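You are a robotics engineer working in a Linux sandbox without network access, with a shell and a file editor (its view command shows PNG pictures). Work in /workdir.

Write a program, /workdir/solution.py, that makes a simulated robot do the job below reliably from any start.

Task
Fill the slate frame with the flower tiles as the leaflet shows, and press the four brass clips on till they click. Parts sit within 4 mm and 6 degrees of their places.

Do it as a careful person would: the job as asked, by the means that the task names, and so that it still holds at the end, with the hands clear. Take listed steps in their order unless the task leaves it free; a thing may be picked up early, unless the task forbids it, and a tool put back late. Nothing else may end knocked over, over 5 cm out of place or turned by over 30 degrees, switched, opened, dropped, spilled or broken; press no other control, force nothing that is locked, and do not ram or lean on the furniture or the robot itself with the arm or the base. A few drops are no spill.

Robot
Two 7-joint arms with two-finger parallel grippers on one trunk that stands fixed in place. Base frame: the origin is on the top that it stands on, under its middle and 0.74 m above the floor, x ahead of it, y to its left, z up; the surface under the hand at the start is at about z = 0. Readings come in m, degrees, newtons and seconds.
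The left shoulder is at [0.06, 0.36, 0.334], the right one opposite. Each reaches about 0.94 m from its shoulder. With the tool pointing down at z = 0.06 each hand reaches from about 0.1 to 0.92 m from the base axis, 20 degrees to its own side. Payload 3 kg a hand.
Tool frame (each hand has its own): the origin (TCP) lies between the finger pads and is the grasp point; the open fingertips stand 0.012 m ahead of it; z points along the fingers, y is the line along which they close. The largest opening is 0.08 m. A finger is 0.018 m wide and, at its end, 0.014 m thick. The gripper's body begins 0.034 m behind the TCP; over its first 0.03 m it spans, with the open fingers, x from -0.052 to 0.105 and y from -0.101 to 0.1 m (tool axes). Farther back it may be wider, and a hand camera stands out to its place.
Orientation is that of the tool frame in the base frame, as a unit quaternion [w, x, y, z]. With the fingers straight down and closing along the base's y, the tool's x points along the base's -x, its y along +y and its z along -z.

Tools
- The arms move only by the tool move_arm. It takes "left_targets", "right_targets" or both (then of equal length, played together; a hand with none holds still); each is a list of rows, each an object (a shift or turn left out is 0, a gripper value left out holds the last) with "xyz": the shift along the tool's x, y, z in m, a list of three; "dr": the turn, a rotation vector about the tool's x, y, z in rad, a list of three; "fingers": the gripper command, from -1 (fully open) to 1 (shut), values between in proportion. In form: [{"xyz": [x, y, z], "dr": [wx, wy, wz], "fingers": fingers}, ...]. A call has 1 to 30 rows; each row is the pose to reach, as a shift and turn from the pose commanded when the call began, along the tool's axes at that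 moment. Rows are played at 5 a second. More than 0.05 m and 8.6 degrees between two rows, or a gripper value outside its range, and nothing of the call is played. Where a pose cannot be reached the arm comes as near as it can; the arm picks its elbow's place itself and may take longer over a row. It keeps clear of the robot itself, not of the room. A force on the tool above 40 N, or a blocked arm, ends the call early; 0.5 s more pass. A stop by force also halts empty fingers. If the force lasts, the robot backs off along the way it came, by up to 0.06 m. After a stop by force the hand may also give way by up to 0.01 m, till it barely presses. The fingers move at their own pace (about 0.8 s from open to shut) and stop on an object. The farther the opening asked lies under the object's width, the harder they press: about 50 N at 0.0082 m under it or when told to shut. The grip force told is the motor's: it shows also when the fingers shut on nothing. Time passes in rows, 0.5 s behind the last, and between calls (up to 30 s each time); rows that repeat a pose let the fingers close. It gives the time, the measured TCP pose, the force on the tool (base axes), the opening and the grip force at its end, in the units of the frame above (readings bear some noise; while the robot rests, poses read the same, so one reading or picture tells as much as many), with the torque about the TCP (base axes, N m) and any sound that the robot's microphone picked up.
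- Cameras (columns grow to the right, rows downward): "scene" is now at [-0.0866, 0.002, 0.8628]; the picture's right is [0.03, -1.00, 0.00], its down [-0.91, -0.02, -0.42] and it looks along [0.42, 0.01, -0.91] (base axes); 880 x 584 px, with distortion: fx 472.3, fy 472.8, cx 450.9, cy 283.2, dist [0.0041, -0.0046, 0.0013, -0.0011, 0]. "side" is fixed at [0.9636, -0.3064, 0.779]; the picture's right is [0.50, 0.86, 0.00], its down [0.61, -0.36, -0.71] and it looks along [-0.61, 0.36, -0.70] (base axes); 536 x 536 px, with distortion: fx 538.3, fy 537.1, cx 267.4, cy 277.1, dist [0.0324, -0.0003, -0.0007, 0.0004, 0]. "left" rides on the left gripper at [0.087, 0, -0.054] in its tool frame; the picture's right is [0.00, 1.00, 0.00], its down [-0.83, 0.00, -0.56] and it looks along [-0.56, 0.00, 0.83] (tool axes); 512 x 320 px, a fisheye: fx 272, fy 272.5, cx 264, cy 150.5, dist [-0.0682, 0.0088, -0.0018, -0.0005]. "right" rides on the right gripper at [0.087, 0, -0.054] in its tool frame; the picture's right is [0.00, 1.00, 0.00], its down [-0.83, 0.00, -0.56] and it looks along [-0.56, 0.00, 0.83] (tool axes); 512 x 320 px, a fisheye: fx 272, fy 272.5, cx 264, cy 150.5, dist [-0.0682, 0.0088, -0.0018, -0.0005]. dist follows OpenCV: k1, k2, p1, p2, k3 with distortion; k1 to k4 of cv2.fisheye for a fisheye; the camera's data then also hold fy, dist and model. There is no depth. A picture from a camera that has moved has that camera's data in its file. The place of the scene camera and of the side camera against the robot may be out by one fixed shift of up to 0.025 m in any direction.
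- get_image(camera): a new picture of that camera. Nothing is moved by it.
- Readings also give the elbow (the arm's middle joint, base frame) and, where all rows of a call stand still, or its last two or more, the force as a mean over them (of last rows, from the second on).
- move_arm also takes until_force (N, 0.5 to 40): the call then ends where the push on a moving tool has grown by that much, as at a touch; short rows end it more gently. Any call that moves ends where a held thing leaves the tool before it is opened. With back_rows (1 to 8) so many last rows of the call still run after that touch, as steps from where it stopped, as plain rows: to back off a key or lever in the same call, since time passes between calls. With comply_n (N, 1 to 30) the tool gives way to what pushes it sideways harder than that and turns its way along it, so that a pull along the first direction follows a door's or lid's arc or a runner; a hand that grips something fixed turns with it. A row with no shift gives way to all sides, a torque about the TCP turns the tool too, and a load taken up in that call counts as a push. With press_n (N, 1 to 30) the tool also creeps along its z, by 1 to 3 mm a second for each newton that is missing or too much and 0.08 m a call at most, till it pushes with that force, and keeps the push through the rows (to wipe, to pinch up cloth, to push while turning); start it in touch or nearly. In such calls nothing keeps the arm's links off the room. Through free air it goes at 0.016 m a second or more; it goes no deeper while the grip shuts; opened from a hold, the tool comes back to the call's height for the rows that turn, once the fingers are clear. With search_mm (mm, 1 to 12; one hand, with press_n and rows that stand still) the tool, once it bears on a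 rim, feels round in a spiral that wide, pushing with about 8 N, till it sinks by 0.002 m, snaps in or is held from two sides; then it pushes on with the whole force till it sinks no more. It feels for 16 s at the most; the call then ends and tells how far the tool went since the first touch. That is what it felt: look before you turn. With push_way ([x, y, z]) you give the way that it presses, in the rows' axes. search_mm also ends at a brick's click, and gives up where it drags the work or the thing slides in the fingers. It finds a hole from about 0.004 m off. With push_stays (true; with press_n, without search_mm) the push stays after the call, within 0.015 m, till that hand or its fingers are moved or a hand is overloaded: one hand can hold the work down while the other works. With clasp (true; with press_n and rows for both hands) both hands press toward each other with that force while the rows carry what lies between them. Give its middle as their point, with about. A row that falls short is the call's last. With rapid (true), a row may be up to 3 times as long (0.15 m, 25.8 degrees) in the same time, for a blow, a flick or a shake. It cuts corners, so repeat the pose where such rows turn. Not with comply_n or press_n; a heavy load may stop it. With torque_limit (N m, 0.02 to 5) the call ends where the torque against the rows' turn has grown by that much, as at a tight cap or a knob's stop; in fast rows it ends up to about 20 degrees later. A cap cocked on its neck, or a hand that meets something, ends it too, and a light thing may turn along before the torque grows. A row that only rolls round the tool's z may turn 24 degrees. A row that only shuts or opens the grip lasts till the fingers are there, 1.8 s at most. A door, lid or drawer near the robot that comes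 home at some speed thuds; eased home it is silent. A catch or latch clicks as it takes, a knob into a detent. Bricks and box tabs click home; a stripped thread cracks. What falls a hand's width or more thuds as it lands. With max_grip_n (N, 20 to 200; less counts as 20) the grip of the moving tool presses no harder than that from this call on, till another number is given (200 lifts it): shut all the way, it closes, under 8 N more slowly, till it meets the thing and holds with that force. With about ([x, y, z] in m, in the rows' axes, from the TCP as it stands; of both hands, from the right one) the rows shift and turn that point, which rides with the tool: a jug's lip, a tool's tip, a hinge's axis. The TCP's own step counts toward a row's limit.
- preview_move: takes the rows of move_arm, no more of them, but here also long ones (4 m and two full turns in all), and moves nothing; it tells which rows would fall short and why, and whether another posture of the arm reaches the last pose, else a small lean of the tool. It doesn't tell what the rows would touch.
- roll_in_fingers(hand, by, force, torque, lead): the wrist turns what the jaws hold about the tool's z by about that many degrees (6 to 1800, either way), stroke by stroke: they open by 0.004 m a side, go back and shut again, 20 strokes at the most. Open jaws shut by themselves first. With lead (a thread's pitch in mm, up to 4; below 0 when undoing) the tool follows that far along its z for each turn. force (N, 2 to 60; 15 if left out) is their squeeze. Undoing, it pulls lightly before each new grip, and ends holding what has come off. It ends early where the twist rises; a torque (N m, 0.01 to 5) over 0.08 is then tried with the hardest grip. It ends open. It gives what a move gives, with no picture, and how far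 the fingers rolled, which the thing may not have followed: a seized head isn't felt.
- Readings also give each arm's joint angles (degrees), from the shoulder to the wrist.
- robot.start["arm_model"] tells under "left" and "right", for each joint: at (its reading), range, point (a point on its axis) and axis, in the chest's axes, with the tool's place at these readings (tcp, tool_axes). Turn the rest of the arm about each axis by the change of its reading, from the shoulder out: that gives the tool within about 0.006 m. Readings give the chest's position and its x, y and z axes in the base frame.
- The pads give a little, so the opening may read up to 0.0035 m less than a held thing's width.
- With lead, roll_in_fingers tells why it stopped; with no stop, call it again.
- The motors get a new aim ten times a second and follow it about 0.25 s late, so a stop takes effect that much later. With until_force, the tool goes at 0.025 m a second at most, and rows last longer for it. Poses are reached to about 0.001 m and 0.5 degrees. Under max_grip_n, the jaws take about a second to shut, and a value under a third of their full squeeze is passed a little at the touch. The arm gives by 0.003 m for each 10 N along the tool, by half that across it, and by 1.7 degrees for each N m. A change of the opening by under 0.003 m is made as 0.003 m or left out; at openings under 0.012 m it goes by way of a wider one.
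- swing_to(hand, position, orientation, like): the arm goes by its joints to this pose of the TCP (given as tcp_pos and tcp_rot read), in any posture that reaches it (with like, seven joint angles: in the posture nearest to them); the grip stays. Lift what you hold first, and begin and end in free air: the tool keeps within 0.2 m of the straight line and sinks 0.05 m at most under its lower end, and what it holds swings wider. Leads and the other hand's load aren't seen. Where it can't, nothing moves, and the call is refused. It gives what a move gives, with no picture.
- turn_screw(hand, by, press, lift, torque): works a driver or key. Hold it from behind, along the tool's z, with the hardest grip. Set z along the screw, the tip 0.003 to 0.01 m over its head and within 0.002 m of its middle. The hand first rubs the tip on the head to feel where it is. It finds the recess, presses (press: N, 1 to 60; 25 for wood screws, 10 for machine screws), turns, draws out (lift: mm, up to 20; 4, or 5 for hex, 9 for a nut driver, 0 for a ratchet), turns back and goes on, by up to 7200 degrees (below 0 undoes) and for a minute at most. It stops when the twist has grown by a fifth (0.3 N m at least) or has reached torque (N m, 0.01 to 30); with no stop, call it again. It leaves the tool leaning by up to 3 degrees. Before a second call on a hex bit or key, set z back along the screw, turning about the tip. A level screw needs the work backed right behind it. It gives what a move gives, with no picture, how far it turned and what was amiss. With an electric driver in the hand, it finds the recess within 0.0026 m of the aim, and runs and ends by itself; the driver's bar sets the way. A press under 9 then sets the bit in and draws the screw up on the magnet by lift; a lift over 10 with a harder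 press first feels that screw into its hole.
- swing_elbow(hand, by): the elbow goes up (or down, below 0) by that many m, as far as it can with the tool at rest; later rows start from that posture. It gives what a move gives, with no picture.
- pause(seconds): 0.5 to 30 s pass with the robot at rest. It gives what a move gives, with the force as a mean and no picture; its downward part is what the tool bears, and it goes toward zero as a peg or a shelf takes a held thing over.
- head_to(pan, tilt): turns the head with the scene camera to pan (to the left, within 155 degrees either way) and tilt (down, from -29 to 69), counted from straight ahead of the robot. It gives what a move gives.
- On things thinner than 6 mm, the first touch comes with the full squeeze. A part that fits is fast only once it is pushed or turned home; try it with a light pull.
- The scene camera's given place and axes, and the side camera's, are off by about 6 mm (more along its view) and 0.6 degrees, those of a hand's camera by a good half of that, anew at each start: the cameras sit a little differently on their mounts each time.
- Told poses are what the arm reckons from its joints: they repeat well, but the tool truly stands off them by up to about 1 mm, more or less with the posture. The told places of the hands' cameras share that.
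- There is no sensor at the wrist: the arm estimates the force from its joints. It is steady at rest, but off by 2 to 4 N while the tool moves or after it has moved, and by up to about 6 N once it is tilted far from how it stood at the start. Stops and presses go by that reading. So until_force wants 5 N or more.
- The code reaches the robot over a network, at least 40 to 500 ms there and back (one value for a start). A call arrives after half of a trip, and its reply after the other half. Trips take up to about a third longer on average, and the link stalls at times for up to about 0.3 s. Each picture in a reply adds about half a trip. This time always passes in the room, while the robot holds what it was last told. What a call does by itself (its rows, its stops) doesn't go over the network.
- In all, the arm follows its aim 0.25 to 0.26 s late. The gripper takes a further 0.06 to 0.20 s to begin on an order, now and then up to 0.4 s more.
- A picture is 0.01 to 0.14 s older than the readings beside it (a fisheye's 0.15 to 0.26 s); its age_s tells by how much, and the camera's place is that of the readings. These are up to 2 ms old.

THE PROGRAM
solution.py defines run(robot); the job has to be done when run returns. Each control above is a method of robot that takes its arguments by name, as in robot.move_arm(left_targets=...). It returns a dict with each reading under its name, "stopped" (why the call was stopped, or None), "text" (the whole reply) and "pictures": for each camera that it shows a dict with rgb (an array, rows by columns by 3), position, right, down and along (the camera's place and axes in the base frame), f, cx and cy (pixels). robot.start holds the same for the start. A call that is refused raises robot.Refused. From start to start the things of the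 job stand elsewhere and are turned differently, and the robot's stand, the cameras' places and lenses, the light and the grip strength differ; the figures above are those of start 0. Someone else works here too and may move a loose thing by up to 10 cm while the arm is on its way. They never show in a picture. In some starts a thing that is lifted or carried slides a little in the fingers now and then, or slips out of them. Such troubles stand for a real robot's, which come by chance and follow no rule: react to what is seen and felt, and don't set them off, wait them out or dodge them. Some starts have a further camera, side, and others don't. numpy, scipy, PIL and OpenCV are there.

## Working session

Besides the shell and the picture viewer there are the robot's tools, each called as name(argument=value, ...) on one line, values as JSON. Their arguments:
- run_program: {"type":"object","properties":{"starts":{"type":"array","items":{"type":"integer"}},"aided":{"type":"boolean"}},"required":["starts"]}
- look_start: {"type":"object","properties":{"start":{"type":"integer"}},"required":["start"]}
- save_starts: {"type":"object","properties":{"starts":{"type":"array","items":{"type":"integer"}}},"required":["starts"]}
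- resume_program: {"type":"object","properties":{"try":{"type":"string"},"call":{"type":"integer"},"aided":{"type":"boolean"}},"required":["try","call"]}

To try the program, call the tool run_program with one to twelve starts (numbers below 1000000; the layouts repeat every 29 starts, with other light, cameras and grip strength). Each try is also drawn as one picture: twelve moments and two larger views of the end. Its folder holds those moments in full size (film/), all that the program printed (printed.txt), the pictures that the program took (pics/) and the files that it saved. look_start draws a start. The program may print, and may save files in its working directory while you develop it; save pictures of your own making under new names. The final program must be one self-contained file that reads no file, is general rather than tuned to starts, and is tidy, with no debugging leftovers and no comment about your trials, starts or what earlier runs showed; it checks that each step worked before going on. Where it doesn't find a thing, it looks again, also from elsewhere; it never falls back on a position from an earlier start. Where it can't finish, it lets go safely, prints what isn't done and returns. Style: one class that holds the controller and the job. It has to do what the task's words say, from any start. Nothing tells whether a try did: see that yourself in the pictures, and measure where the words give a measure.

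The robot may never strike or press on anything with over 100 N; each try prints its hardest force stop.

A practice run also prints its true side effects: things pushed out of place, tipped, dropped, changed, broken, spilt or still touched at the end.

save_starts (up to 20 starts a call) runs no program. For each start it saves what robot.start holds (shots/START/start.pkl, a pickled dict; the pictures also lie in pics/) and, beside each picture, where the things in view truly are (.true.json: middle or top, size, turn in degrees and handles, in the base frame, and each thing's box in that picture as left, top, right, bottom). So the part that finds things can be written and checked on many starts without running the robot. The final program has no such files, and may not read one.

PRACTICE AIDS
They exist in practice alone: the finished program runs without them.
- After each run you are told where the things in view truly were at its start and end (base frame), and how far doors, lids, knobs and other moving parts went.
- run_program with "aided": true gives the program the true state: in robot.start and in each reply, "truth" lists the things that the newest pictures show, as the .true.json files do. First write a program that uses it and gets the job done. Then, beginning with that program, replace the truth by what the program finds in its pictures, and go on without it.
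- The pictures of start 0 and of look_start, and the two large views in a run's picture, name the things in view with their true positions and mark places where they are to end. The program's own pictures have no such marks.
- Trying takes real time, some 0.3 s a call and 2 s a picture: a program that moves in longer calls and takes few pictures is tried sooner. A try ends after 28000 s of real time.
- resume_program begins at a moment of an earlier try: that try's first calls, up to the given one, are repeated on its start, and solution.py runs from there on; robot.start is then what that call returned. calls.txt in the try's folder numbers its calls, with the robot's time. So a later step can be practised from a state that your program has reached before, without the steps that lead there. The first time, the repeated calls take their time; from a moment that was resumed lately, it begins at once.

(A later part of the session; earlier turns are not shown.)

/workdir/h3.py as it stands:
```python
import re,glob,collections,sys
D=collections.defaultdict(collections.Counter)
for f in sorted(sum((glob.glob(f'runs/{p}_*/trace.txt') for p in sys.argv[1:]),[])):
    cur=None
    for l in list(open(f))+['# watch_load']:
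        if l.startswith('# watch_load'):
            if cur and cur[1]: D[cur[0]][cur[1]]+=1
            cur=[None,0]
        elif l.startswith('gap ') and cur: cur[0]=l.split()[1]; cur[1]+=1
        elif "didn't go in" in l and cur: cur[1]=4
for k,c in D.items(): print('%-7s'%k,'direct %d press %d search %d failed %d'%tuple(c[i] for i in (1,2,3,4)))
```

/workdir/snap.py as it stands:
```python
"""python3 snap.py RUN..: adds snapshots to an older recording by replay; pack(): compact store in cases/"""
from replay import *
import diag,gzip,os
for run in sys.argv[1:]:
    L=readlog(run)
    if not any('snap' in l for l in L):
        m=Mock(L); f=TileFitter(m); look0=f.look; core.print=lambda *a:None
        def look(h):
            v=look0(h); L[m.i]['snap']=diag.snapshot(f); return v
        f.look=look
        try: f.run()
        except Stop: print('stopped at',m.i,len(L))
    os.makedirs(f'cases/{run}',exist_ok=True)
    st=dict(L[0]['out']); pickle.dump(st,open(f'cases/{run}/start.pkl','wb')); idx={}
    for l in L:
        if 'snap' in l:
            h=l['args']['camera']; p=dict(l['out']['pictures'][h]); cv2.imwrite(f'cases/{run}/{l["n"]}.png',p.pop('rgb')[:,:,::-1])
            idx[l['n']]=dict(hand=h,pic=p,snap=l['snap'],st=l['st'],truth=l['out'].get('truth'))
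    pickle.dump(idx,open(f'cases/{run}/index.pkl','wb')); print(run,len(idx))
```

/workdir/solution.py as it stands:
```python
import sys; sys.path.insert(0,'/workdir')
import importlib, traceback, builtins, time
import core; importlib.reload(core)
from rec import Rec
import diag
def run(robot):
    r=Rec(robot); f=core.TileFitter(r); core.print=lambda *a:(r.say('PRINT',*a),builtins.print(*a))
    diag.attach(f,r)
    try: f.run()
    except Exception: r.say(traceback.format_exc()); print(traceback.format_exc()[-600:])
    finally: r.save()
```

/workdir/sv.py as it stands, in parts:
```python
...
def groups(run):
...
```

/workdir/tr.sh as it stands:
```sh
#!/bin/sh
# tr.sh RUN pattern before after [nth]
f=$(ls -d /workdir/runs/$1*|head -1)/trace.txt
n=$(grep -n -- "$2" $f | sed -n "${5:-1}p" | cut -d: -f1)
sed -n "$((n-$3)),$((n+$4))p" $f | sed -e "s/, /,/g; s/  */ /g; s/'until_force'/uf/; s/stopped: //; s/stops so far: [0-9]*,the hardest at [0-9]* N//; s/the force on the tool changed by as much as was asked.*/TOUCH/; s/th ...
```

run_program(starts=[111,112,113,114,115,116,117,118,119,120,121,122], aided=true)

```text
start 111: the program ran to its end; ended at 903 s after 509 calls; force stops 0; side effects: none; picture: runs/042_start111/film.png
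truly, at the start (base frame, m): slate frame middle [0.206, -0.07, 0.026], turned -87.0 degrees; green flower tile middle [0.182, -0.394, 0.022], turned -80.0 degrees; yellow flower tile middle [0.427, 0.126, 0.026], turned 94.0 degrees; blue flower tile middle [0.363, -0.274, 0.028], turned 0.0 degrees; pink flower tile middle [0.263, 0.306, 0.026], turned -145.0 degrees; red flower tile middle [0.261, -0.278, 0.026], turned -110.0 degrees; teal flower tile middle [0.424, 0.308, 0.028], turned 145.0 degrees; orange flower tile middle [0.165, 0.145, 0.014], turned -66.0 degrees; purple flower tile middle [0.423, -0.403, 0.028], turned 85.0 degrees; brass clip middle [0.509, 0.041, 0.02], turned 59.0 degrees; brass clip middle [0.418, -0.031, 0.02], turned 15.0 degrees; brass clip middle [0.505, -0.213, 0.02], turned -47.0 degrees; brass clip middle [0.459, -0.266, 0.02], turned 18.0 degrees; tile panel leaflet middle [0.652, -0.07, 0.133], turned -90.0 degrees; rubber stamp middle [0.848, -0.26, 0.179], turned -90.0 degrees; delivery note middle [0.883, -0.48, 0.14], its own corners [[0.809, -0.585, 0.14], [0.957, -0.585, 0.14], [0.957, -0.375, 0.14], [0.809, -0.375, 0.14]], 100% lying open
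truly, at the end (base frame, m): slate frame middle [0.271, -0.026, 0.027], turned -93.0 degrees; green flower tile middle [0.251, 0.056, 0.042], turned -93.0 degrees; yellow flower tile middle [0.248, 0.001, 0.041], turned -93.0 degrees; blue flower tile middle [0.245, -0.053, 0.042], turned -93.0 degrees; pink flower tile middle [0.241, -0.104, 0.041], turned -93.0 degrees; red flower tile middle [0.298, 0.053, 0.042], turned -93.0 degrees; teal flower tile middle [0.296, 0.0, 0.043], turned -94.0 degrees; orange flower tile middle [0.293, -0.056, 0.042], turned -93.0 degrees; purple flower tile middle [0.293, -0.109, 0.043], turned -93.0 degrees; brass clip middle [0.21, 0.033, 0.042], turned 55.0 degrees; brass clip middle [0.338, 0.026, 0.045], turned -95.0 degrees; brass clip middle [0.331, -0.086, 0.045], turned -50.0 degrees; brass clip middle [0.203, -0.079, 0.042], turned -138.0 degrees
All tiles and clips are fitted.

start 112: the program ran to its end; ended at 830 s after 495 calls; force stops 0; side effects: none; picture: runs/042_start112/film.png
truly, at the start (base frame, m): slate frame middle [0.268, -0.016, 0.027], turned -176.0 degrees; green flower tile middle [0.264, -0.367, 0.028], turned -65.0 degrees; yellow flower tile middle [0.36, 0.139, 0.026], turned -125.0 degrees; blue flower tile middle [0.409, -0.252, 0.028], turned -54.0 degrees; pink flower tile middle [0.241, 0.343, 0.026], turned 17.0 degrees; red flower tile middle [0.234, -0.242, 0.026], turned -51.0 degrees; teal flower tile middle [0.37, 0.268, 0.028], turned 52.0 degrees; orange flower tile middle [0.214, 0.149, 0.026], turned -9.0 degrees; purple flower tile middle [0.392, -0.455, 0.028], turned 170.0 degrees; brass clip middle [0.433, -0.152, 0.02], turned -3.0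 degrees; brass clip middle [0.324, -0.229, 0.02], turned 110.0 degrees; brass clip middle [0.503, -0.135, 0.02], turned -10.0 degrees; brass clip middle [0.504, 0.053, 0.02], turned 42.0 degrees; rubber stamp middle [0.848, -0.26, 0.179], turned -90.0 degrees; tile panel leaflet middle [0.658, -0.089, 0.133], turned -89.0 degrees; ink pad middle [0.888, -0.17, 0.147], turned 0.0 degrees
truly, at the end (base frame, m): slate frame middle [0.268, -0.016, 0.027], turned -176.0 degrees; green flower tile middle [0.345, 0.014, 0.044], turned -175.0 degrees; yellow flower tile middle [0.292, 0.01, 0.041], turned -175.0 degrees; blue flower tile middle [0.237, 0.006, 0.042], turned -176.0 degrees; pink flower tile middle [0.185, 0.002, 0.04], turned -176.0 degrees; red flower tile middle [0.349, -0.033, 0.042], turned -175.0 degrees; teal flower tile middle [0.297, -0.038, 0.043], turned -175.0 degrees; orange flower tile middle [0.241, -0.042, 0.041], turned -175.0 degrees; purple flower tile middle [0.189, -0.049, 0.042], turned -176.0 degrees; brass clip middle [0.329, -0.076, 0.044], turned -150.0 degrees; brass clip middle [0.217, -0.084, 0.043], turned 83.0 degrees; brass clip middle [0.207, 0.044, 0.043], turned -20.0 degrees; brass clip middle [0.319, 0.052, 0.044], turned 30.0 degrees
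pink: it slipped out of the fingers
All tiles and clips are fitted.

start 113: the program ran to its end; ended at 1054 s after 545 calls; force stops 0; side effects: none; picture: runs/042_start113/film.png
truly, at the start (base frame, m): slate frame middle [0.32, -0.07, 0.028], turned -90.0 degrees; green flower tile middle [0.221, -0.411, 0.028], turned -53.0 degrees; yellow flower tile middle [0.404, 0.13, 0.026], turned 144.0 degrees; blue flower tile middle [0.363, -0.274, 0.028], turned 0.0 degrees; pink flower tile middle [0.261, 0.187, 0.026], turned 49.0 degrees; red flower tile middle [0.261, -0.278, 0.026], turned -110.0 degrees; teal flower tile middle [0.393, 0.297, 0.028], turned -127.0 degrees; orange flower tile middle [0.171, 0.088, 0.014], turned -66.0 degrees; purple flower tile middle [0.445, -0.373, 0.028], turned -141.0 degrees; brass clip middle [0.474, -0.155, 0.02], turned 126.0 degrees; brass clip middle [0.501, -0.016, 0.02], turned -2.0 degrees; brass clip middle [0.476, -0.095, 0.02], turned 94.0 degrees; brass clip middle [0.489, -0.244, 0.02], turned 159.0 degrees; tile panel leaflet middle [0.652, -0.07, 0.133], turned -90.0 degrees; rubber stamp middle [0.848, -0.26, 0.179], turned -90.0 degrees; delivery note middle [0.883, -0.48, 0.14], its own corners [[0.809, -0.585, 0.14], [0.957, -0.585, 0.14], [0.957, -0.375, 0.14], [0.809, -0.375, 0.14]], 100% lying open
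truly, at the end (base frame, m): slate frame middle [0.32, -0.07, 0.028], turned -90.0 degrees; green flower tile middle [0.297, 0.011, 0.044], turned -90.0 degrees; yellow flower tile middle [0.296, -0.042, 0.042], turned -90.0 degrees; blue flower tile middle [0.297, -0.099, 0.044], turned -90.0 degrees; pink flower tile middle [0.296, -0.151, 0.042], turned -90.0 degrees; red flower tile middle [0.344, 0.01, 0.042], turned -90.0 degrees; teal flower tile middle [0.345, -0.043, 0.044], turned -90.0 degrees; orange flower tile middle [0.345, -0.099, 0.042], turned -90.0 degrees; purple flower tile middle [0.348, -0.151, 0.044], turned -90.0 degrees; brass clip middle [0.384, -0.126, 0.045], turned -113.0 degrees; brass clip middle [0.384, -0.014, 0.045], turned 88.0 degrees; brass clip middle [0.256, -0.126, 0.045], turned 15.0 degrees; brass clip middle [0.256, -0.014, 0.045], turned 80.0 degrees
red: the grasp missed
red: it lies otherwise than was thought
clip 2: it slipped out of the fingers
All tiles and clips are fitted.

start 114: the program ran to its end; ended at 959 s after 565 calls; force stops 0; side effects: none; picture: runs/042_start114/film.png
truly, at the start (base frame, m): slate frame middle [0.32, -0.17, 0.028], turned -90.0 degrees; green flower tile middle [0.198, -0.495, 0.025], turned -85.0 degrees; yellow flower tile middle [0.337, 0.044, 0.026], turned -114.0 degrees; blue flower tile middle [0.363, -0.374, 0.028], turned 0.0 degrees; pink flower tile middle [0.19, 0.021, 0.022], turned 34.0 degrees; red flower tile middle [0.193, -0.369, 0.022], turned -147.0 degrees; teal flower tile middle [0.365, 0.238, 0.028], turned -177.0 degrees; orange flower tile middle [0.167, 0.152, 0.014], turned -26.0 degrees; purple flower tile middle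 [0.415, -0.565, 0.028], turned 146.0 degrees; brass clip middle [0.482, -0.338, 0.02], turned -148.0 degrees; brass clip middle [0.445, -0.1, 0.02], turned -44.0 degrees; brass clip middle [0.463, 0.007, 0.02], turned 75.0 degrees; brass clip middle [0.507, -0.151, 0.02], turned -49.0 degrees; tile panel leaflet middle [0.659, -0.157, 0.133], turned -91.0 degrees; ink pad middle [0.888, -0.27, 0.147], turned 0.0 degrees; rubber stamp middle [0.848, -0.36, 0.179], turned -90.0 degrees
truly, at the end (base frame, m): slate frame middle [0.32, -0.17, 0.028], turned -90.0 degrees; green flower tile middle [0.297, -0.089, 0.044], turned -90.0 degrees; yellow flower tile middle [0.296, -0.143, 0.042], turned -90.0 degrees; blue flower tile middle [0.296, -0.199, 0.044], turned -90.0 degrees; pink flower tile middle [0.295, -0.25, 0.042], turned -90.0 degrees; red flower tile middle [0.344, -0.089, 0.042], turned -90.0 degrees; teal flower tile middle [0.345, -0.141, 0.044], turned -90.0 degrees; orange flower tile middle [0.344, -0.197, 0.042], turned -90.0 degrees; purple flower tile middle [0.347, -0.251, 0.044], turned -91.0 degrees; brass clip middle [0.256, -0.226, 0.045], turned -179.0 degrees; brass clip middle [0.384, -0.114, 0.045], turned -134.0 degrees; brass clip middle [0.256, -0.114, 0.045], turned 60.0 degrees; brass clip middle [0.384, -0.226, 0.045], turned 115.0 degrees
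purple: it lies otherwise than was thought
purple: it lies otherwise than was thought
All tiles and clips are fitted.

start 115: the program ran to its end; ended at 756 s after 437 calls; force stops 0; side effects: none; picture: runs/042_start115/film.png
truly, at the start (base frame, m): slate frame middle [0.32, -0.07, 0.028], turned -90.0 degrees; green flower tile middle [0.23, -0.456, 0.028], turned 174.0 degrees; yellow flower tile middle [0.389, 0.144, 0.026], turned -104.0 degrees; blue flower tile middle [0.363, -0.274, 0.028], turned 0.0 degrees; pink flower tile middle [0.195, 0.297, 0.023], turned -61.0 degrees; red flower tile middle [0.199, -0.276, 0.024], turned 117.0 degrees; teal flower tile middle [0.366, 0.312, 0.028], turned -134.0 degrees; orange flower tile middle [0.249, 0.198, 0.026], turned -112.0 degrees; purple flower tile middle [0.442, -0.419, 0.028], turned 127.0 degrees; brass clip middle [0.455, 0.057, 0.02], turned -104.0 degrees; brass clip middle [0.452, -0.244, 0.02], turned -92.0 degrees; brass clip middle [0.478, -0.179, 0.02], turned -112.0 degrees; brass clip middle [0.485, 0.109, 0.02], turned -96.0 degrees; tile panel leaflet middle [0.652, -0.07, 0.133], turned -90.0 degrees; rubber stamp middle [0.848, -0.26, 0.179], turned -90.0 degrees; ink pad middle [0.888, -0.17, 0.147], turned 0.0 degrees
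truly, at the end (base frame, m): slate frame middle [0.32, -0.07, 0.028], turned -90.0 degrees; green flower tile middle [0.297, 0.01, 0.044], turned -90.0 degrees; yellow flower tile middle [0.296, -0.043, 0.042], turned -90.0 degrees; blue flower tile middle [0.295, -0.098, 0.044], turned -89.0 degrees; pink flower tile middle [0.296, -0.149, 0.042], turned -90.0 degrees; red flower tile middle [0.344, 0.01, 0.042], turned -90.0 degrees; teal flower tile middle [0.345, -0.043, 0.044], turned -90.0 degrees; orange flower tile middle [0.344, -0.098, 0.042], turned -90.0 degrees; purple flower tile middle [0.347, -0.151, 0.044], turned -90.0 degrees; brass clip middle [0.384, -0.014, 0.045], turned 30.0 degrees; brass clip middle [0.256, -0.126, 0.045], turned 104.0 degrees; brass clip middle [0.384, -0.126, 0.045], turned 52.0 degrees; brass clip middle [0.256, -0.014, 0.045], turned -110.0 degrees
All tiles and clips are fitted.

start 116: the program ran to its end; ended at 1017 s after 505 calls; force stops 0; side effects: none; picture: runs/042_start116/film.png
truly, at the start (base frame, m): slate frame middle [0.32, -0.07, 0.028], turned -90.0 degrees; green flower tile middle [0.246, -0.388, 0.028], turned 119.0 degrees; yellow flower tile middle [0.369, 0.125, 0.026], turned -125.0 degrees; blue flower tile middle [0.324, -0.281, 0.028], turned 29.0 degrees; pink flower tile middle [0.245, 0.289, 0.026], turned 37.0 degrees; red flower tile middle [0.169, -0.217, 0.019], turned -114.0 degrees; teal flower tile middle [0.385, 0.343, 0.028], turned -144.0 degrees; orange flower tile middle [0.177, -0.075, 0.021], turned 137.0 degrees; purple flower tile middle [0.499, -0.325, 0.028], turned 143.0 degrees; brass clip middle [0.441, -0.108, 0.02], turned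 -125.0 degrees; brass clip middle [0.51, -0.005, 0.02], turned -92.0 degrees; brass clip middle [0.501, -0.223, 0.02], turned 124.0 degrees; brass clip middle [0.503, -0.105, 0.02], turned -64.0 degrees; tile panel leaflet middle [0.652, -0.07, 0.133], turned -90.0 degrees; rubber stamp middle [0.848, -0.26, 0.179], turned -90.0 degrees; panel ware board middle [0.375, -0.07, 0.006], turned -90.0 degrees
truly, at the end (base frame, m): slate frame middle [0.32, -0.07, 0.028], turned -90.0 degrees; green flower tile middle [0.296, 0.01, 0.044], turned -90.0 degrees; yellow flower tile middle [0.295, -0.043, 0.042], turned -90.0 degrees; blue flower tile middle [0.296, -0.1, 0.044], turned -90.0 degrees; pink flower tile middle [0.296, -0.151, 0.042], turned -90.0 degrees; red flower tile middle [0.343, 0.01, 0.042], turned -90.0 degrees; teal flower tile middle [0.343, -0.043, 0.044], turned -90.0 degrees; orange flower tile middle [0.344, -0.099, 0.042], turned -90.0 degrees; purple flower tile middle [0.347, -0.151, 0.044], turned -90.0 degrees; brass clip middle [0.383, -0.126, 0.045], turned -127.0 degrees; brass clip middle [0.384, -0.014, 0.045], turned 88.0 degrees; brass clip middle [0.256, -0.014, 0.045], turned 130.0 degrees; brass clip middle [0.255, -0.126, 0.045], turned 45.0 degrees
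blue: it lies otherwise than was thought
All tiles and clips are fitted.

start 117: the program ran to its end; ended at 895 s after 505 calls; force stops 0; side effects: none; picture: runs/042_start117/film.png
truly, at the start (base frame, m): slate frame middle [0.271, -0.121, 0.027], turned -178.0 degrees; green flower tile middle [0.289, -0.477, 0.028], turned 74.0 degrees; yellow flower tile middle [0.369, 0.075, 0.026], turned -125.0 degrees; blue flower tile middle [0.464, -0.266, 0.028], turned -13.0 degrees; pink flower tile middle [0.183, 0.254, 0.02], turned 9.0 degrees; red flower tile middle [0.196, -0.353, 0.023], turned 123.0 degrees; teal flower tile middle [0.385, 0.239, 0.028], turned 136.0 degrees; orange flower tile middle [0.223, 0.115, 0.026], turned 47.0 degrees; purple flower tile middle [0.399, -0.424, 0.028], turned -1.0 degrees; brass clip middle [0.463, 0.056, 0.02], turned -57.0 degrees; brass clip middle [0.454, -0.064, 0.02], turned 149.0 degrees; brass clip middle [0.454, -0.174, 0.02], turned -18.0 degrees; brass clip middle [0.517, -0.001, 0.02], turned -126.0 degrees; tile panel leaflet middle [0.659, -0.153, 0.133], turned -91.0 degrees; panel ware board middle [0.375, -0.12, 0.006], turned -90.0 degrees; rubber stamp middle [0.848, -0.31, 0.179], turned -90.0 degrees
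truly, at the end (base frame, m): slate frame middle [0.271, -0.121, 0.027], turned -178.0 degrees; green flower tile middle [0.351, -0.094, 0.044], turned -178.0 degrees; yellow flower tile middle [0.297, -0.096, 0.041], turned -178.0 degrees; blue flower tile middle [0.241, -0.098, 0.042], turned -178.0 degrees; pink flower tile middle [0.189, -0.101, 0.04], turned -178.0 degrees; red flower tile middle [0.353, -0.141, 0.042], turned -178.0 degrees; teal flower tile middle [0.301, -0.145, 0.043], turned -178.0 degrees; orange flower tile middle [0.245, -0.146, 0.041], turned -178.0 degrees; purple flower tile middle [0.19, -0.152, 0.042], turned -178.0 degrees; brass clip middle [0.213, -0.059, 0.043], turned 79.0 degrees; brass clip middle [0.324, -0.055, 0.044], turned 62.0 degrees; brass clip middle [0.329, -0.183, 0.044], turned 75.0 degrees; brass clip middle [0.217, -0.187, 0.043], turned 146.0 degrees
All tiles and clips are fitted.

start 118: the program ran to its end; ended at 810 s after 445 calls; force stops 1, the hardest at 40 N; side effects: none; picture: runs/042_start118/film.png
truly, at the start (base frame, m): slate frame middle [0.32, -0.07, 0.028], turned -90.0 degrees; green flower tile middle [0.18, -0.425, 0.021], turned 46.0 degrees; yellow flower tile middle [0.369, 0.125, 0.026], turned -125.0 degrees; blue flower tile middle [0.363, -0.274, 0.028], turned 0.0 degrees; pink flower tile middle [0.172, 0.246, 0.014], turned 94.0 degrees; red flower tile middle [0.218, -0.273, 0.026], turned 19.0 degrees; teal flower tile middle [0.431, 0.307, 0.028], turned -80.0 degrees; orange flower tile middle [0.167, -0.027, 0.014], turned -56.0 degrees; purple flower tile middle [0.42, -0.424, 0.028], turned -80.0 degrees; brass clip middle [0.467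, 0.076, 0.02], turned 35.0 degrees; brass clip middle [0.489, -0.033, 0.02], turned 84.0 degrees; brass clip middle [0.454, -0.136, 0.02], turned -176.0 degrees; brass clip middle [0.456, 0.148, 0.02], turned 144.0 degrees; tile panel leaflet middle [0.652, -0.07, 0.133], turned -90.0 degrees; rubber stamp middle [0.848, -0.26, 0.179], turned -90.0 degrees; panel ware board middle [0.375, -0.07, 0.006], turned -90.0 degrees
truly, at the end (base frame, m): slate frame middle [0.32, -0.07, 0.028], turned -90.0 degrees; green flower tile middle [0.296, 0.01, 0.044], turned -90.0 degrees; yellow flower tile middle [0.295, -0.043, 0.042], turned -90.0 degrees; blue flower tile middle [0.295, -0.097, 0.044], turned -90.0 degrees; pink flower tile middle [0.296, -0.15, 0.042], turned -90.0 degrees; red flower tile middle [0.342, 0.011, 0.042], turned -90.0 degrees; teal flower tile middle [0.344, -0.043, 0.044], turned -89.0 degrees; orange flower tile middle [0.344, -0.099, 0.042], turned -90.0 degrees; purple flower tile middle [0.347, -0.152, 0.044], turned -90.0 degrees; brass clip middle [0.256, -0.014, 0.045], turned 49.0 degrees; brass clip middle [0.384, -0.014, 0.045], turned -81.0 degrees; brass clip middle [0.384, -0.126, 0.045], turned -146.0 degrees; brass clip middle [0.256, -0.126, 0.045], turned -79.0 degrees
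All tiles and clips are fitted.

start 119: the program ran to its end; ended at 706 s after 468 calls; force stops 0; side effects: none; picture: runs/042_start119/film.png
truly, at the start (base frame, m): slate frame middle [0.32, -0.02, 0.028], turned -90.0 degrees; green flower tile middle [0.259, -0.389, 0.028], turned 22.0 degrees; yellow flower tile middle [0.369, 0.175, 0.026], turned -125.0 degrees; blue flower tile middle [0.363, -0.224, 0.028], turned 0.0 degrees; pink flower tile middle [0.239, 0.379, 0.026], turned 48.0 degrees; red flower tile middle [0.245, -0.211, 0.026], turned -142.0 degrees; teal flower tile middle [0.472, 0.266, 0.028], turned -11.0 degrees; orange flower tile middle [0.182, -0.026, 0.014], turned 79.0 degrees; purple flower tile middle [0.376, -0.427, 0.028], turned 164.0 degrees; brass clip middle [0.497, -0.234, 0.02], turned 174.0 degrees; brass clip middle [0.44, -0.016, 0.02], turned 151.0 degrees; brass clip middle [0.501, 0.108, 0.02], turned 176.0 degrees; brass clip middle [0.489, -0.175, 0.02], turned 34.0 degrees; tile panel leaflet middle [0.652, -0.02, 0.133], turned -90.0 degrees; panel ware board middle [0.375, -0.02, 0.006], turned -90.0 degrees; ink pad middle [0.888, -0.12, 0.147], turned 0.0 degrees
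truly, at the end (base frame, m): slate frame middle [0.32, -0.02, 0.028], turned -90.0 degrees; green flower tile middle [0.297, 0.061, 0.044], turned -90.0 degrees; yellow flower tile middle [0.296, 0.007, 0.042], turned -90.0 degrees; blue flower tile middle [0.296, -0.048, 0.044], turned -90.0 degrees; pink flower tile middle [0.297, -0.1, 0.042], turned -90.0 degrees; red flower tile middle [0.344, 0.061, 0.042], turned -90.0 degrees; teal flower tile middle [0.345, 0.008, 0.044], turned -90.0 degrees; orange flower tile middle [0.344, -0.048, 0.042], turned -90.0 degrees; purple flower tile middle [0.347, -0.101, 0.044], turned -90.0 degrees; brass clip middle [0.256, -0.076, 0.045], turned 10.0 degrees; brass clip middle [0.384, 0.036, 0.045], turned 152.0 degrees; brass clip middle [0.256, 0.036, 0.045], turned -5.0 degrees; brass clip middle [0.384, -0.076, 0.045], turned 69.0 degrees
All tiles and clips are fitted.

start 120: the program ran to its end; ended at 1711 s after 1059 calls; force stops 0; side effects: none; picture: runs/042_start120/film.png
truly, at the start (base frame, m): slate frame middle [0.307, -0.082, 0.028], turned -90.0 degrees; green flower tile middle [0.219, -0.425, 0.028], turned 90.0 degrees; yellow flower tile middle [0.356, 0.112, 0.026], turned -125.0 degrees; blue flower tile middle [0.35, -0.287, 0.028], turned 0.0 degrees; pink flower tile middle [0.233, 0.279, 0.026], turned 73.0 degrees; red flower tile middle [0.207, -0.28, 0.026], turned 39.0 degrees; teal flower tile middle [0.367, 0.279, 0.028], turned 100.0 degrees; orange flower tile middle [0.201, 0.15, 0.026], turned -102.0 degrees; purple flower tile middle [0.392, -0.475, 0.028], turned 139.0 degrees; brass clip middle [0.449, 0.112, 0.02], turned 57.0 degrees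; brass clip middle [0.468, -0.228, 0.02], turned -99.0 degrees; brass clip middle [0.462, 0.057, 0.02], turned -28.0 degrees; brass clip middle [0.443, -0.278, 0.02], turned -77.0 degrees; tile panel leaflet middle [0.651, -0.035, 0.133], turned -88.0 degrees; rubber stamp middle [0.848, -0.26, 0.179], turned -90.0 degrees; panel ware board middle [0.362, -0.083, 0.006], turned -90.0 degrees
truly, at the end (base frame, m): slate frame middle [0.307, -0.082, 0.028], turned -90.0 degrees; green flower tile middle [0.505, -0.023, 0.028], turned -45.0 degrees; yellow flower tile middle [0.282, -0.057, 0.042], turned -90.0 degrees; blue flower tile middle [0.282, -0.112, 0.044], turned -90.0 degrees; pink flower tile middle [0.283, -0.163, 0.042], turned -90.0 degrees; red flower tile middle [0.328, -0.002, 0.042], turned -90.0 degrees; teal flower tile middle [0.331, -0.055, 0.044], turned -90.0 degrees; orange flower tile middle [0.33, -0.11, 0.042], turned -90.0 degrees; purple flower tile middle [0.334, -0.164, 0.044], turned -90.0 degrees; brass clip middle [0.449, 0.112, 0.02], turned 57.0 degrees; brass clip middle [0.468, -0.228, 0.02], turned -99.0 degrees; brass clip middle [0.462, 0.057, 0.02], turned -28.0 degrees; brass clip middle [0.443, -0.278, 0.02], turned -77.0 degrees
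purple: it slipped out of the fingers
purple: it lies otherwise than was thought
purple: it lies otherwise than was thought
green: it has tipped in the fingers
green: it has tipped in the fingers
green: it has tipped in the fingers
green: it has tipped in the fingers
green: it has tipped in the fingers
green: it has tipped in the fingers
green: it has tipped in the fingers
green: it has tipped in the fingers
green: it has tipped in the fingers
green: it has tipped in the fingers
green: it has tipped in the fingers
green: it has tipped in the fingers
green: it has tipped in the fingers
green: it has tipped in the fingers
green: it has tipped in the fingers
green: it has tipped in the fingers
green: it has tipped in the fingers
green: it has tipped in the fingers
green: it has tipped in the fingers
green: it has tipped in the fingers
Not done: green, clip 1, clip 2, clip 3, clip 4

start 121: the program ran to its end; ended at 795 s after 455 calls; force stops 0; side effects: none; picture: runs/042_start121/film.png
truly, at the start (base frame, m): slate frame middle [0.302, -0.068, 0.028], turned -92.0 degrees; green flower tile middle [0.216, -0.42, 0.028], turned 52.0 degrees; yellow flower tile middle [0.479, 0.073, 0.026], turned -21.0 degrees; blue flower tile middle [0.34, -0.273, 0.028], turned -2.0 degrees; pink flower tile middle [0.236, 0.326, 0.026], turned 125.0 degrees; red flower tile middle [0.237, -0.274, 0.026], turned -112.0 degrees; teal flower tile middle [0.368, 0.197, 0.028], turned 164.0 degrees; orange flower tile middle [0.208, 0.154, 0.026], turned 132.0 degrees; purple flower tile middle [0.379, -0.425, 0.028], turned -36.0 degrees; brass clip middle [0.464, -0.222, 0.02], turned 9.0 degrees; brass clip middle [0.454, -0.154, 0.02], turned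 51.0 degrees; brass clip middle [0.469, -0.031, 0.02], turned -35.0 degrees; brass clip middle [0.475, -0.282, 0.02], turned 142.0 degrees; tile panel leaflet middle [0.658, -0.074, 0.133], turned -89.0 degrees; panel ware board middle [0.357, -0.069, 0.006], turned -92.0 degrees; ink pad middle [0.888, -0.17, 0.147], turned 0.0 degrees
truly, at the end (base frame, m): slate frame middle [0.302, -0.068, 0.028], turned -92.0 degrees; green flower tile middle [0.282, 0.013, 0.044], turned -91.0 degrees; yellow flower tile middle [0.279, -0.04, 0.042], turned -92.0 degrees; blue flower tile middle [0.276, -0.095, 0.044], turned -92.0 degrees; pink flower tile middle [0.277, -0.147, 0.042], turned -92.0 degrees; red flower tile middle [0.328, 0.012, 0.042], turned -92.0 degrees; teal flower tile middle [0.327, -0.041, 0.044], turned -92.0 degrees; orange flower tile middle [0.325, -0.097, 0.042], turned -91.0 degrees; purple flower tile middle [0.327, -0.15, 0.044], turned -92.0 degrees; brass clip middle [0.237, -0.122, 0.045], turned 48.0 degrees; brass clip middle [0.364, -0.126, 0.045], turned 78.0 degrees; brass clip middle [0.368, -0.014, 0.045], turned -68.0 degrees; brass clip middle [0.24, -0.01, 0.045], turned -174.0 degrees
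red: it isn't in its place
All tiles and clips are fitted.

start 122: the program ran to its end; ended at 988 s after 583 calls; force stops 0; side effects: none; picture: runs/042_start122/film.png
truly, at the start (base frame, m): slate frame middle [0.296, -0.16, 0.027], turned -180.0 degrees; green flower tile middle [0.178, -0.515, 0.021], turned -151.0 degrees; yellow flower tile middle [0.468, 0.037, 0.026], turned -167.0 degrees; blue flower tile middle [0.433, -0.368, 0.028], turned -179.0 degrees; pink flower tile middle [0.226, 0.218, 0.026], turned -11.0 degrees; red flower tile middle [0.261, -0.378, 0.026], turned -110.0 degrees; teal flower tile middle [0.46, 0.164, 0.028], turned -151.0 degrees; orange flower tile middle [0.169, 0.075, 0.014], turned 91.0 degrees; purple flower tile middle [0.417, -0.541, 0.028], turned -91.0 degrees; brass clip middle [0.517, -0.088, 0.02], turned 139.0 degrees; brass clip middle [0.46, -0.286, 0.02], turned -19.0 degrees; brass clip middle [0.331, 0.041, 0.02], turned -122.0 degrees; brass clip middle [0.502, -0.341, 0.02], turned -72.0 degrees; tile panel leaflet middle [0.657, -0.159, 0.133], turned -90.0 degrees; ink pad middle [0.888, -0.27, 0.147], turned 0.0 degrees; rubber stamp middle [0.848, -0.36, 0.179], turned -90.0 degrees
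truly, at the end (base frame, m): slate frame middle [0.295, -0.16, 0.027], turned -180.0 degrees; green flower tile middle [0.376, -0.136, 0.044], turned 180.0 degrees; yellow flower tile middle [0.322, -0.138, 0.042], turned -180.0 degrees; blue flower tile middle [0.266, -0.136, 0.042], turned -179.0 degrees; pink flower tile middle [0.214, -0.136, 0.04], turned -179.0 degrees; red flower tile middle [0.376, -0.184, 0.042], turned -180.0 degrees; teal flower tile middle [0.322, -0.185, 0.043], turned -180.0 degrees; orange flower tile middle [0.266, -0.185, 0.041], turned -179.0 degrees; purple flower tile middle [0.214, -0.188, 0.042], turned -180.0 degrees; brass clip middle [0.239, -0.097, 0.043], turned -133.0 degrees; brass clip middle [0.351, -0.224, 0.044], turned -66.0 degrees; brass clip middle [0.351, -0.096, 0.044], turned 117.0 degrees; brass clip middle [0.239, -0.225, 0.043], turned 16.0 degrees
All tiles and clips are fitted.
```

```bash
cd /workdir; grep "green" runs/042_start120/trace.txt | grep "^# take\|^# watch\|^plan" | head -24 | cut -c1-150; W=170 ./tr.sh 042_start120 "has tipped" 16 1 2; echo; W=170 ./tr.sh 042_start118 "passed its limit" 8 3 1; python3 h3.py 042; for r in runs/042_start*; do python3 snap.py $(basename $r) >/dev/null 2>&1; done
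```

```text
plan green ('left', 300, 44)
# take 0.7s green sup 1.00 held [-14.14  -0.73  22.78] head -60.3 tilt 44.1 ERR [-1.1 -0.4  1.9] dyaw 0.4 tilt 0/0
plan green ('right', 60, 0)
# take 0.7s green sup 0.33 held [-0.11 -0.14 24.  ] head 59.8 tilt 0.3 ERR [-1.3  0.7 -1. ] dyaw -13.4 tilt 0/2
# watch_load 0.0s green sup 1.00 held [-1.05 -2.18 23.73] head 48.1 tilt 6.0 ERR [-0.6 -0.9 -0.3] dyaw -2.5 tilt 6/2
plan green ('right', 60, 0)
# take 0.3s green sup 0.27 held [ 0.09 -0.05 24.6 ] head 60.1 tilt 0.2 ERR [-1.2  1.1 -1. ] dyaw -15.1 tilt 0/2
# watch_load 0.0s green sup 0.92 held [-0.49 -2.29 24.41] head 47.4 tilt 6.1 ERR [-0.5 -0.8 -0.5] dyaw -2.4 tilt 6/2
plan green ('right', 60, 0)
# take 0.4s green sup 0.33 held [-0.06  0.   24.1 ] head 59.9 tilt 0.0 ERR [-0.5  1.5 -1. ] dyaw -15.6 tilt 0/2
# watch_load 0.0s green sup 0.90 held [-0.52 -2.06 24.07] head 47.2 tilt 5.6 ERR [-0.8 -1.5 -0.9] dyaw -2.5 tilt 6/2
plan green ('right', 60, 0)
# take 0.4s green sup 0.33 held [ 0.19  0.04 24.6 ] head 59.7 tilt 0.2 ERR [-1.1  0.5 -1. ] dyaw -15.0 tilt 0/2
# watch_load 0.0s green sup 0.82 held [-0.84 -2.06 24.39] head 47.3 tilt 5.6 ERR [-0.7 -0.5 -1.1] dyaw -2.7 tilt 5/2
plan green ('right', 60, 0)
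# take 0.3s green sup 0.33 held [ 0.21 -0.01 24.4 ] head 60.2 tilt 0.2 ERR [-2.   1.3 -1. ] dyaw -15.1 tilt 0/2
# watch_load 0.0s green sup 0.96 held [-0.85 -2.16 24.16] head 47.4 tilt 6.0 ERR [-1.1 -1.6 -0.8] dyaw -2.2 tilt 6/2
plan green ('right', 60, 0)
# take 0.4s green sup 0.31 held [ 0.13  0.04 24.1 ] head 59.8 tilt 0.2 ERR [-1.3  0.9 -1. ] dyaw -14.3 tilt 0/2
# watch_load 0.0s green sup 0.98 held [-0.32 -1.89 24.19] head 47.0 tilt 5.2 ERR [-0.8 -0.7 -0.5] dyaw -1.7 tilt 5/1
plan green ('right', 60, 0)
# take 0.7s green sup 0.29 held [ 0.35  0.05 24.6 ] head 60.1 tilt 0.1 ERR [-0.9  1.2 -1. ] dyaw -14.3 tilt 0/2
# watch_load 0.0s green sup 0.82 held [-0.   -1.89 24.61] head 47.9 tilt 5.1 ERR [-1.1 -1.1 -1.2] dyaw -2.5 tilt 5/2
plan green ('right', 60, 0)
374 655.8 move_ r [0.2948,-0.098,0.1621] F [-1.4,0.4,-0.1] w 0.0437 0.0 
375 661.9 swing r [0.5,-0.0224,0.1009] F [0.0,-2.1,0.7] w 0.0437 0.0 
pic 376
# find_again 0.2s green lastsup 1.00 ERR [-1.4 -0.1 0. ] dyaw 0.0 tilt 0/0
377 664.4 move_ r [0.501,-0.0235,0.0679] F [-1.2,-0.8,0.9] w 0.0437 0.1 {uf: 12} 
pic 378
# find_again 0.1s green lastsup 1.00 ERR [-0.9 0. -0. ] dyaw -0.1 tilt 0/0
379 666.8 move_ r [0.5015,-0.0232,0.0362] F [0.3,-2.0,0.8] w 0.0437 0.0 {uf: 12} 
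380 668.5 move_ r [0.5015,-0.0232,0.0366] F [-1.2,-0.6,2.4] w 0.0202 48.5 
pic 381
# take 0.3s green sup 0.27 held [ 0.09 -0.05 24.6 ] head 60.1 tilt 0.2 ERR [-1.2 1.1 -1. ] dyaw -15.1 tilt 0/2
382 671.0 move_ r [0.5015,-0.0234,0.0976] F [0.3,-2.9,-2.2] w 0.0202 49.2 
383 673.4 swing r [0.2797,0.0002,0.1216] F [-0.3,-1.3,0.6] w 0.0202 49.0 
384 674.4 swing r [0.2799,0.0008,0.0969] F [0.4,-0.5,1.6] w 0.0202 49.2 
pic 385
# watch_load 0.0s green sup 0.92 held [-0.49 -2.29 24.41] head 47.4 tilt 6.1 ERR [-0.5 -0.8 -0.5] dyaw -2.4 tilt 6/2
PRINT green: it has tipped in the fingers
386 675.5 move_ r [0.2795,0.0001,0.1001] F [-2.9,-1.4,1.1] w 0.0202 48.9 

99 218.8 move_ l [0.214,-0.2728,0.0357] F [1.2,1.3,1.6] w 0.0443 0.1 {uf: 12} 
100 220.3 move_ l [0.2143,-0.2728,0.0358] F [1.3,0.9,1.7] w 0.0273 35.7 
pic 101
# take 0.8s red sup 0.88 held [ 5.55 -0.06 23.32] head 180.0 tilt 11.9 ERR [ 2. -0.6 0.3] dyaw 0.2 tilt 0/0
102 223.1 move_ l [0.2156,-0.2722,0.0971] F [1.6,-0.2,-0.2] w 0.0273 36.4 
# free_spot 0.1s 
104 226.5 swing l [0.2806,0.1893,0.097] F [1.8,-1.4,1.9] w 0.0273 35.9 
105 228.6 move_ l [0.2799,0.1897,0.0611] F [1.3,1.4,0.5] w 0.0273 36.3 {uf: 9} 
106 231.0 move_ l [0.2797,0.19,0.0358] F [3.5,-0.8,0.6] w 0.0273 36.2 {uf: 9}  | stopped in row 8 (left hand): LIMIT
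107 232.5 move_ l [0.2796,0.19,0.0358] F [2.9,-0.8,0.5] w 0.0362 0.1 
108 234.6 move_ l [0.2915,0.1831,0.0993] F [3.0,-0.3,1.8] w 0.0362 0.1 
109 236.4 move_ l [0.2916,0.1831,0.0992] F [3.1,-0.3,1.7] w 0.0 25.2 
teal    direct 12 press 0 search 0 failed 0
red     direct 11 press 1 search 0 failed 0
purple  direct 12 press 0 search 0 failed 0
orange  direct 10 press 0 search 2 failed 0
yellow  direct 12 press 0 search 0 failed 0
green   direct 11 press 0 search 0 failed 0
pink    direct 10 press 0 search 2 failed 0
blue    direct 10 press 1 search 1 failed 0
clip    direct 37 press 5 search 2 failed 0
```

```bash
cd /workdir; cat > h4.py <<'E'
import re,glob,collections,sys
D=collections.defaultdict(list)
for f in sorted(glob.glob('runs/02[89]_*/trace.txt')+glob.glob('runs/0[34]?_*/trace.txt')):
    way=None
    for l in open(f):
        m=re.match(r"plan (\w+) \('(\w+)', (\d+), (-?\d+)\)",l)
        if m: way=m.groups()
        m=re.match(r'# take \S+ (\w+) sup (\S+) held.*head (\S+) tilt \S+ ERR \[(.*?)\] dyaw (\S+) tilt (\d+)/(\d+)',l)
        if m and way and way[0]==m[1] and way[3]=='0':
            tw=(float(m[3])+float(m[5])-int(way[2])+180)%360-180
            D[m[1]].append((int(way[2]),round(tw),float(m[2]),round(float(m[5])),f[5:17]))
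for k,v in D.items(): print(k,len(v),[x for x in v if (abs(x[1])>4 or x[2]<.6) and '042_start120' not in x[4]])
print([x[::4] for x in D['green'] if x[0]%180==60 and '120' not in x[4]])
E
python3 h4.py; W=150 ./tr.sh 042_start121 "isn't in its place" 17 22 1 | grep -v swing
```

```text
teal 58 []
red 58 [(165, 0, 0.58, 4, '037_start100')]
purple 69 []
orange 80 [(180, 0, 0.43, 0, '031_start70/')]
yellow 60 [(255, -4, 0.45, -4, '029_start67/'), (255, -3, 0.56, -2, '042_start119')]
green 78 [(60, -10, 0.49, -8, '032_start44/'), (60, -10, 0.49, -9, '033_start44/'), (60, -11, 0.41, -11, '037_start102'), (240, -10, 1.0, -1, '042_start112')]
pink 75 []
blue 61 [(180, 0, 0.0, 0, '035_start89/')]
[(60, '032_start44/'), (60, '033_start44/'), (60, '035_start91/'), (60, '037_start102'), (240, '042_start112')]
pic 103
# watch_load 0.0s red sup 1.00 held [ 2.47 -1.02 24.42] head -0.3 tilt 0.4 ERR [-0.8 -0.1 -0.2] dyaw 0.1 tilt 0/0
# follow_frame 0.0s sup 0.77 at [301.2 -67.32] -91.83 ERR [-0.8 0.7 0.4] dyaw 0.2 tilt 0/0
104 189.3 move_ l [0.3287,0.0144,0.0657] F [-0.5,-0.4,2.2] w 0.0273 31.1 {uf: 9} 
pic 105
# follow_frame 0.0s sup 0.68 at [301.39 -66.19] -91.60 ERR [-0.6 1.8 0.4] dyaw 0.4 tilt 0/0
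106 190.4 move_ l [0.3286,0.0154,0.0655] F [-0.5,-0.9,2.2] w 0.0273 30.8 {uf: 9} 
107 193.2 move_ l [0.3278,0.0146,0.0516] F [-0.4,-1.4,3.2] w 0.0273 31.3 {uf: 9} stopped in row 10 (left hand): TOUCH
gap red [-0.7 -0.5 -1. ]
108 194.0 move_ l [0.3279,0.0147,0.0525] F [0.1,-3.5,1.2] w 0.0273 31.2 
109 195.5 move_ l [0.3308,0.0148,0.0527] F [-2.0,-3.8,1.9] w 0.0273 30.8 {uf: 9} 
110 197.4 move_ l [0.3308,0.0148,0.0525] F [-0.2,-0.1,2.1] w 0.0365 0.0 
111 199.4 move_ l [0.3312,0.0155,0.1175] F [-0.3,-1.7,0.2] w 0.0365 0.1 
112 201.1 move_ l [0.3313,0.0154,0.1175] F [-0.3,-1.6,0.3] w 0.0 22.3 
pic 113
# follow_frame 0.0s sup 0.91 at [301.49 -64.55] -91.77 ERR [-0.5 3.4 0.4] dyaw 0.2 tilt 0/0
seat red 1.0 [ 3.5 0.3 0. 0. -0. -0.2]
PRINT red: it isn't in its place
114 203.4 move_ r [-0.2037,-0.6737,0.2598] F [0.3,-1.4,-0.1] w 0.0797 0.1 
pic 120
pic 122
pic 124
pic 126
pic 128
# follow_frame 0.0s sup 1.00 at [301.66 -67.22] -91.40 ERR [-0.3 0.8 0.4] dyaw 0.6 tilt 0/0
check teal 0.97 [ 1. -2.1 0.2 0.7 -0.6 -0.1]
check red 1.0 [ 0.5 0.4 -0.2 0.6 -1.4 -0.1]
# plan 0.2s purple
plan purple ('right',135,0)
130 232.8 move_ r [0.2902,-0.081,0.1619] F [0.3,-0.9,1.2] w 0.0437 0.0 
```

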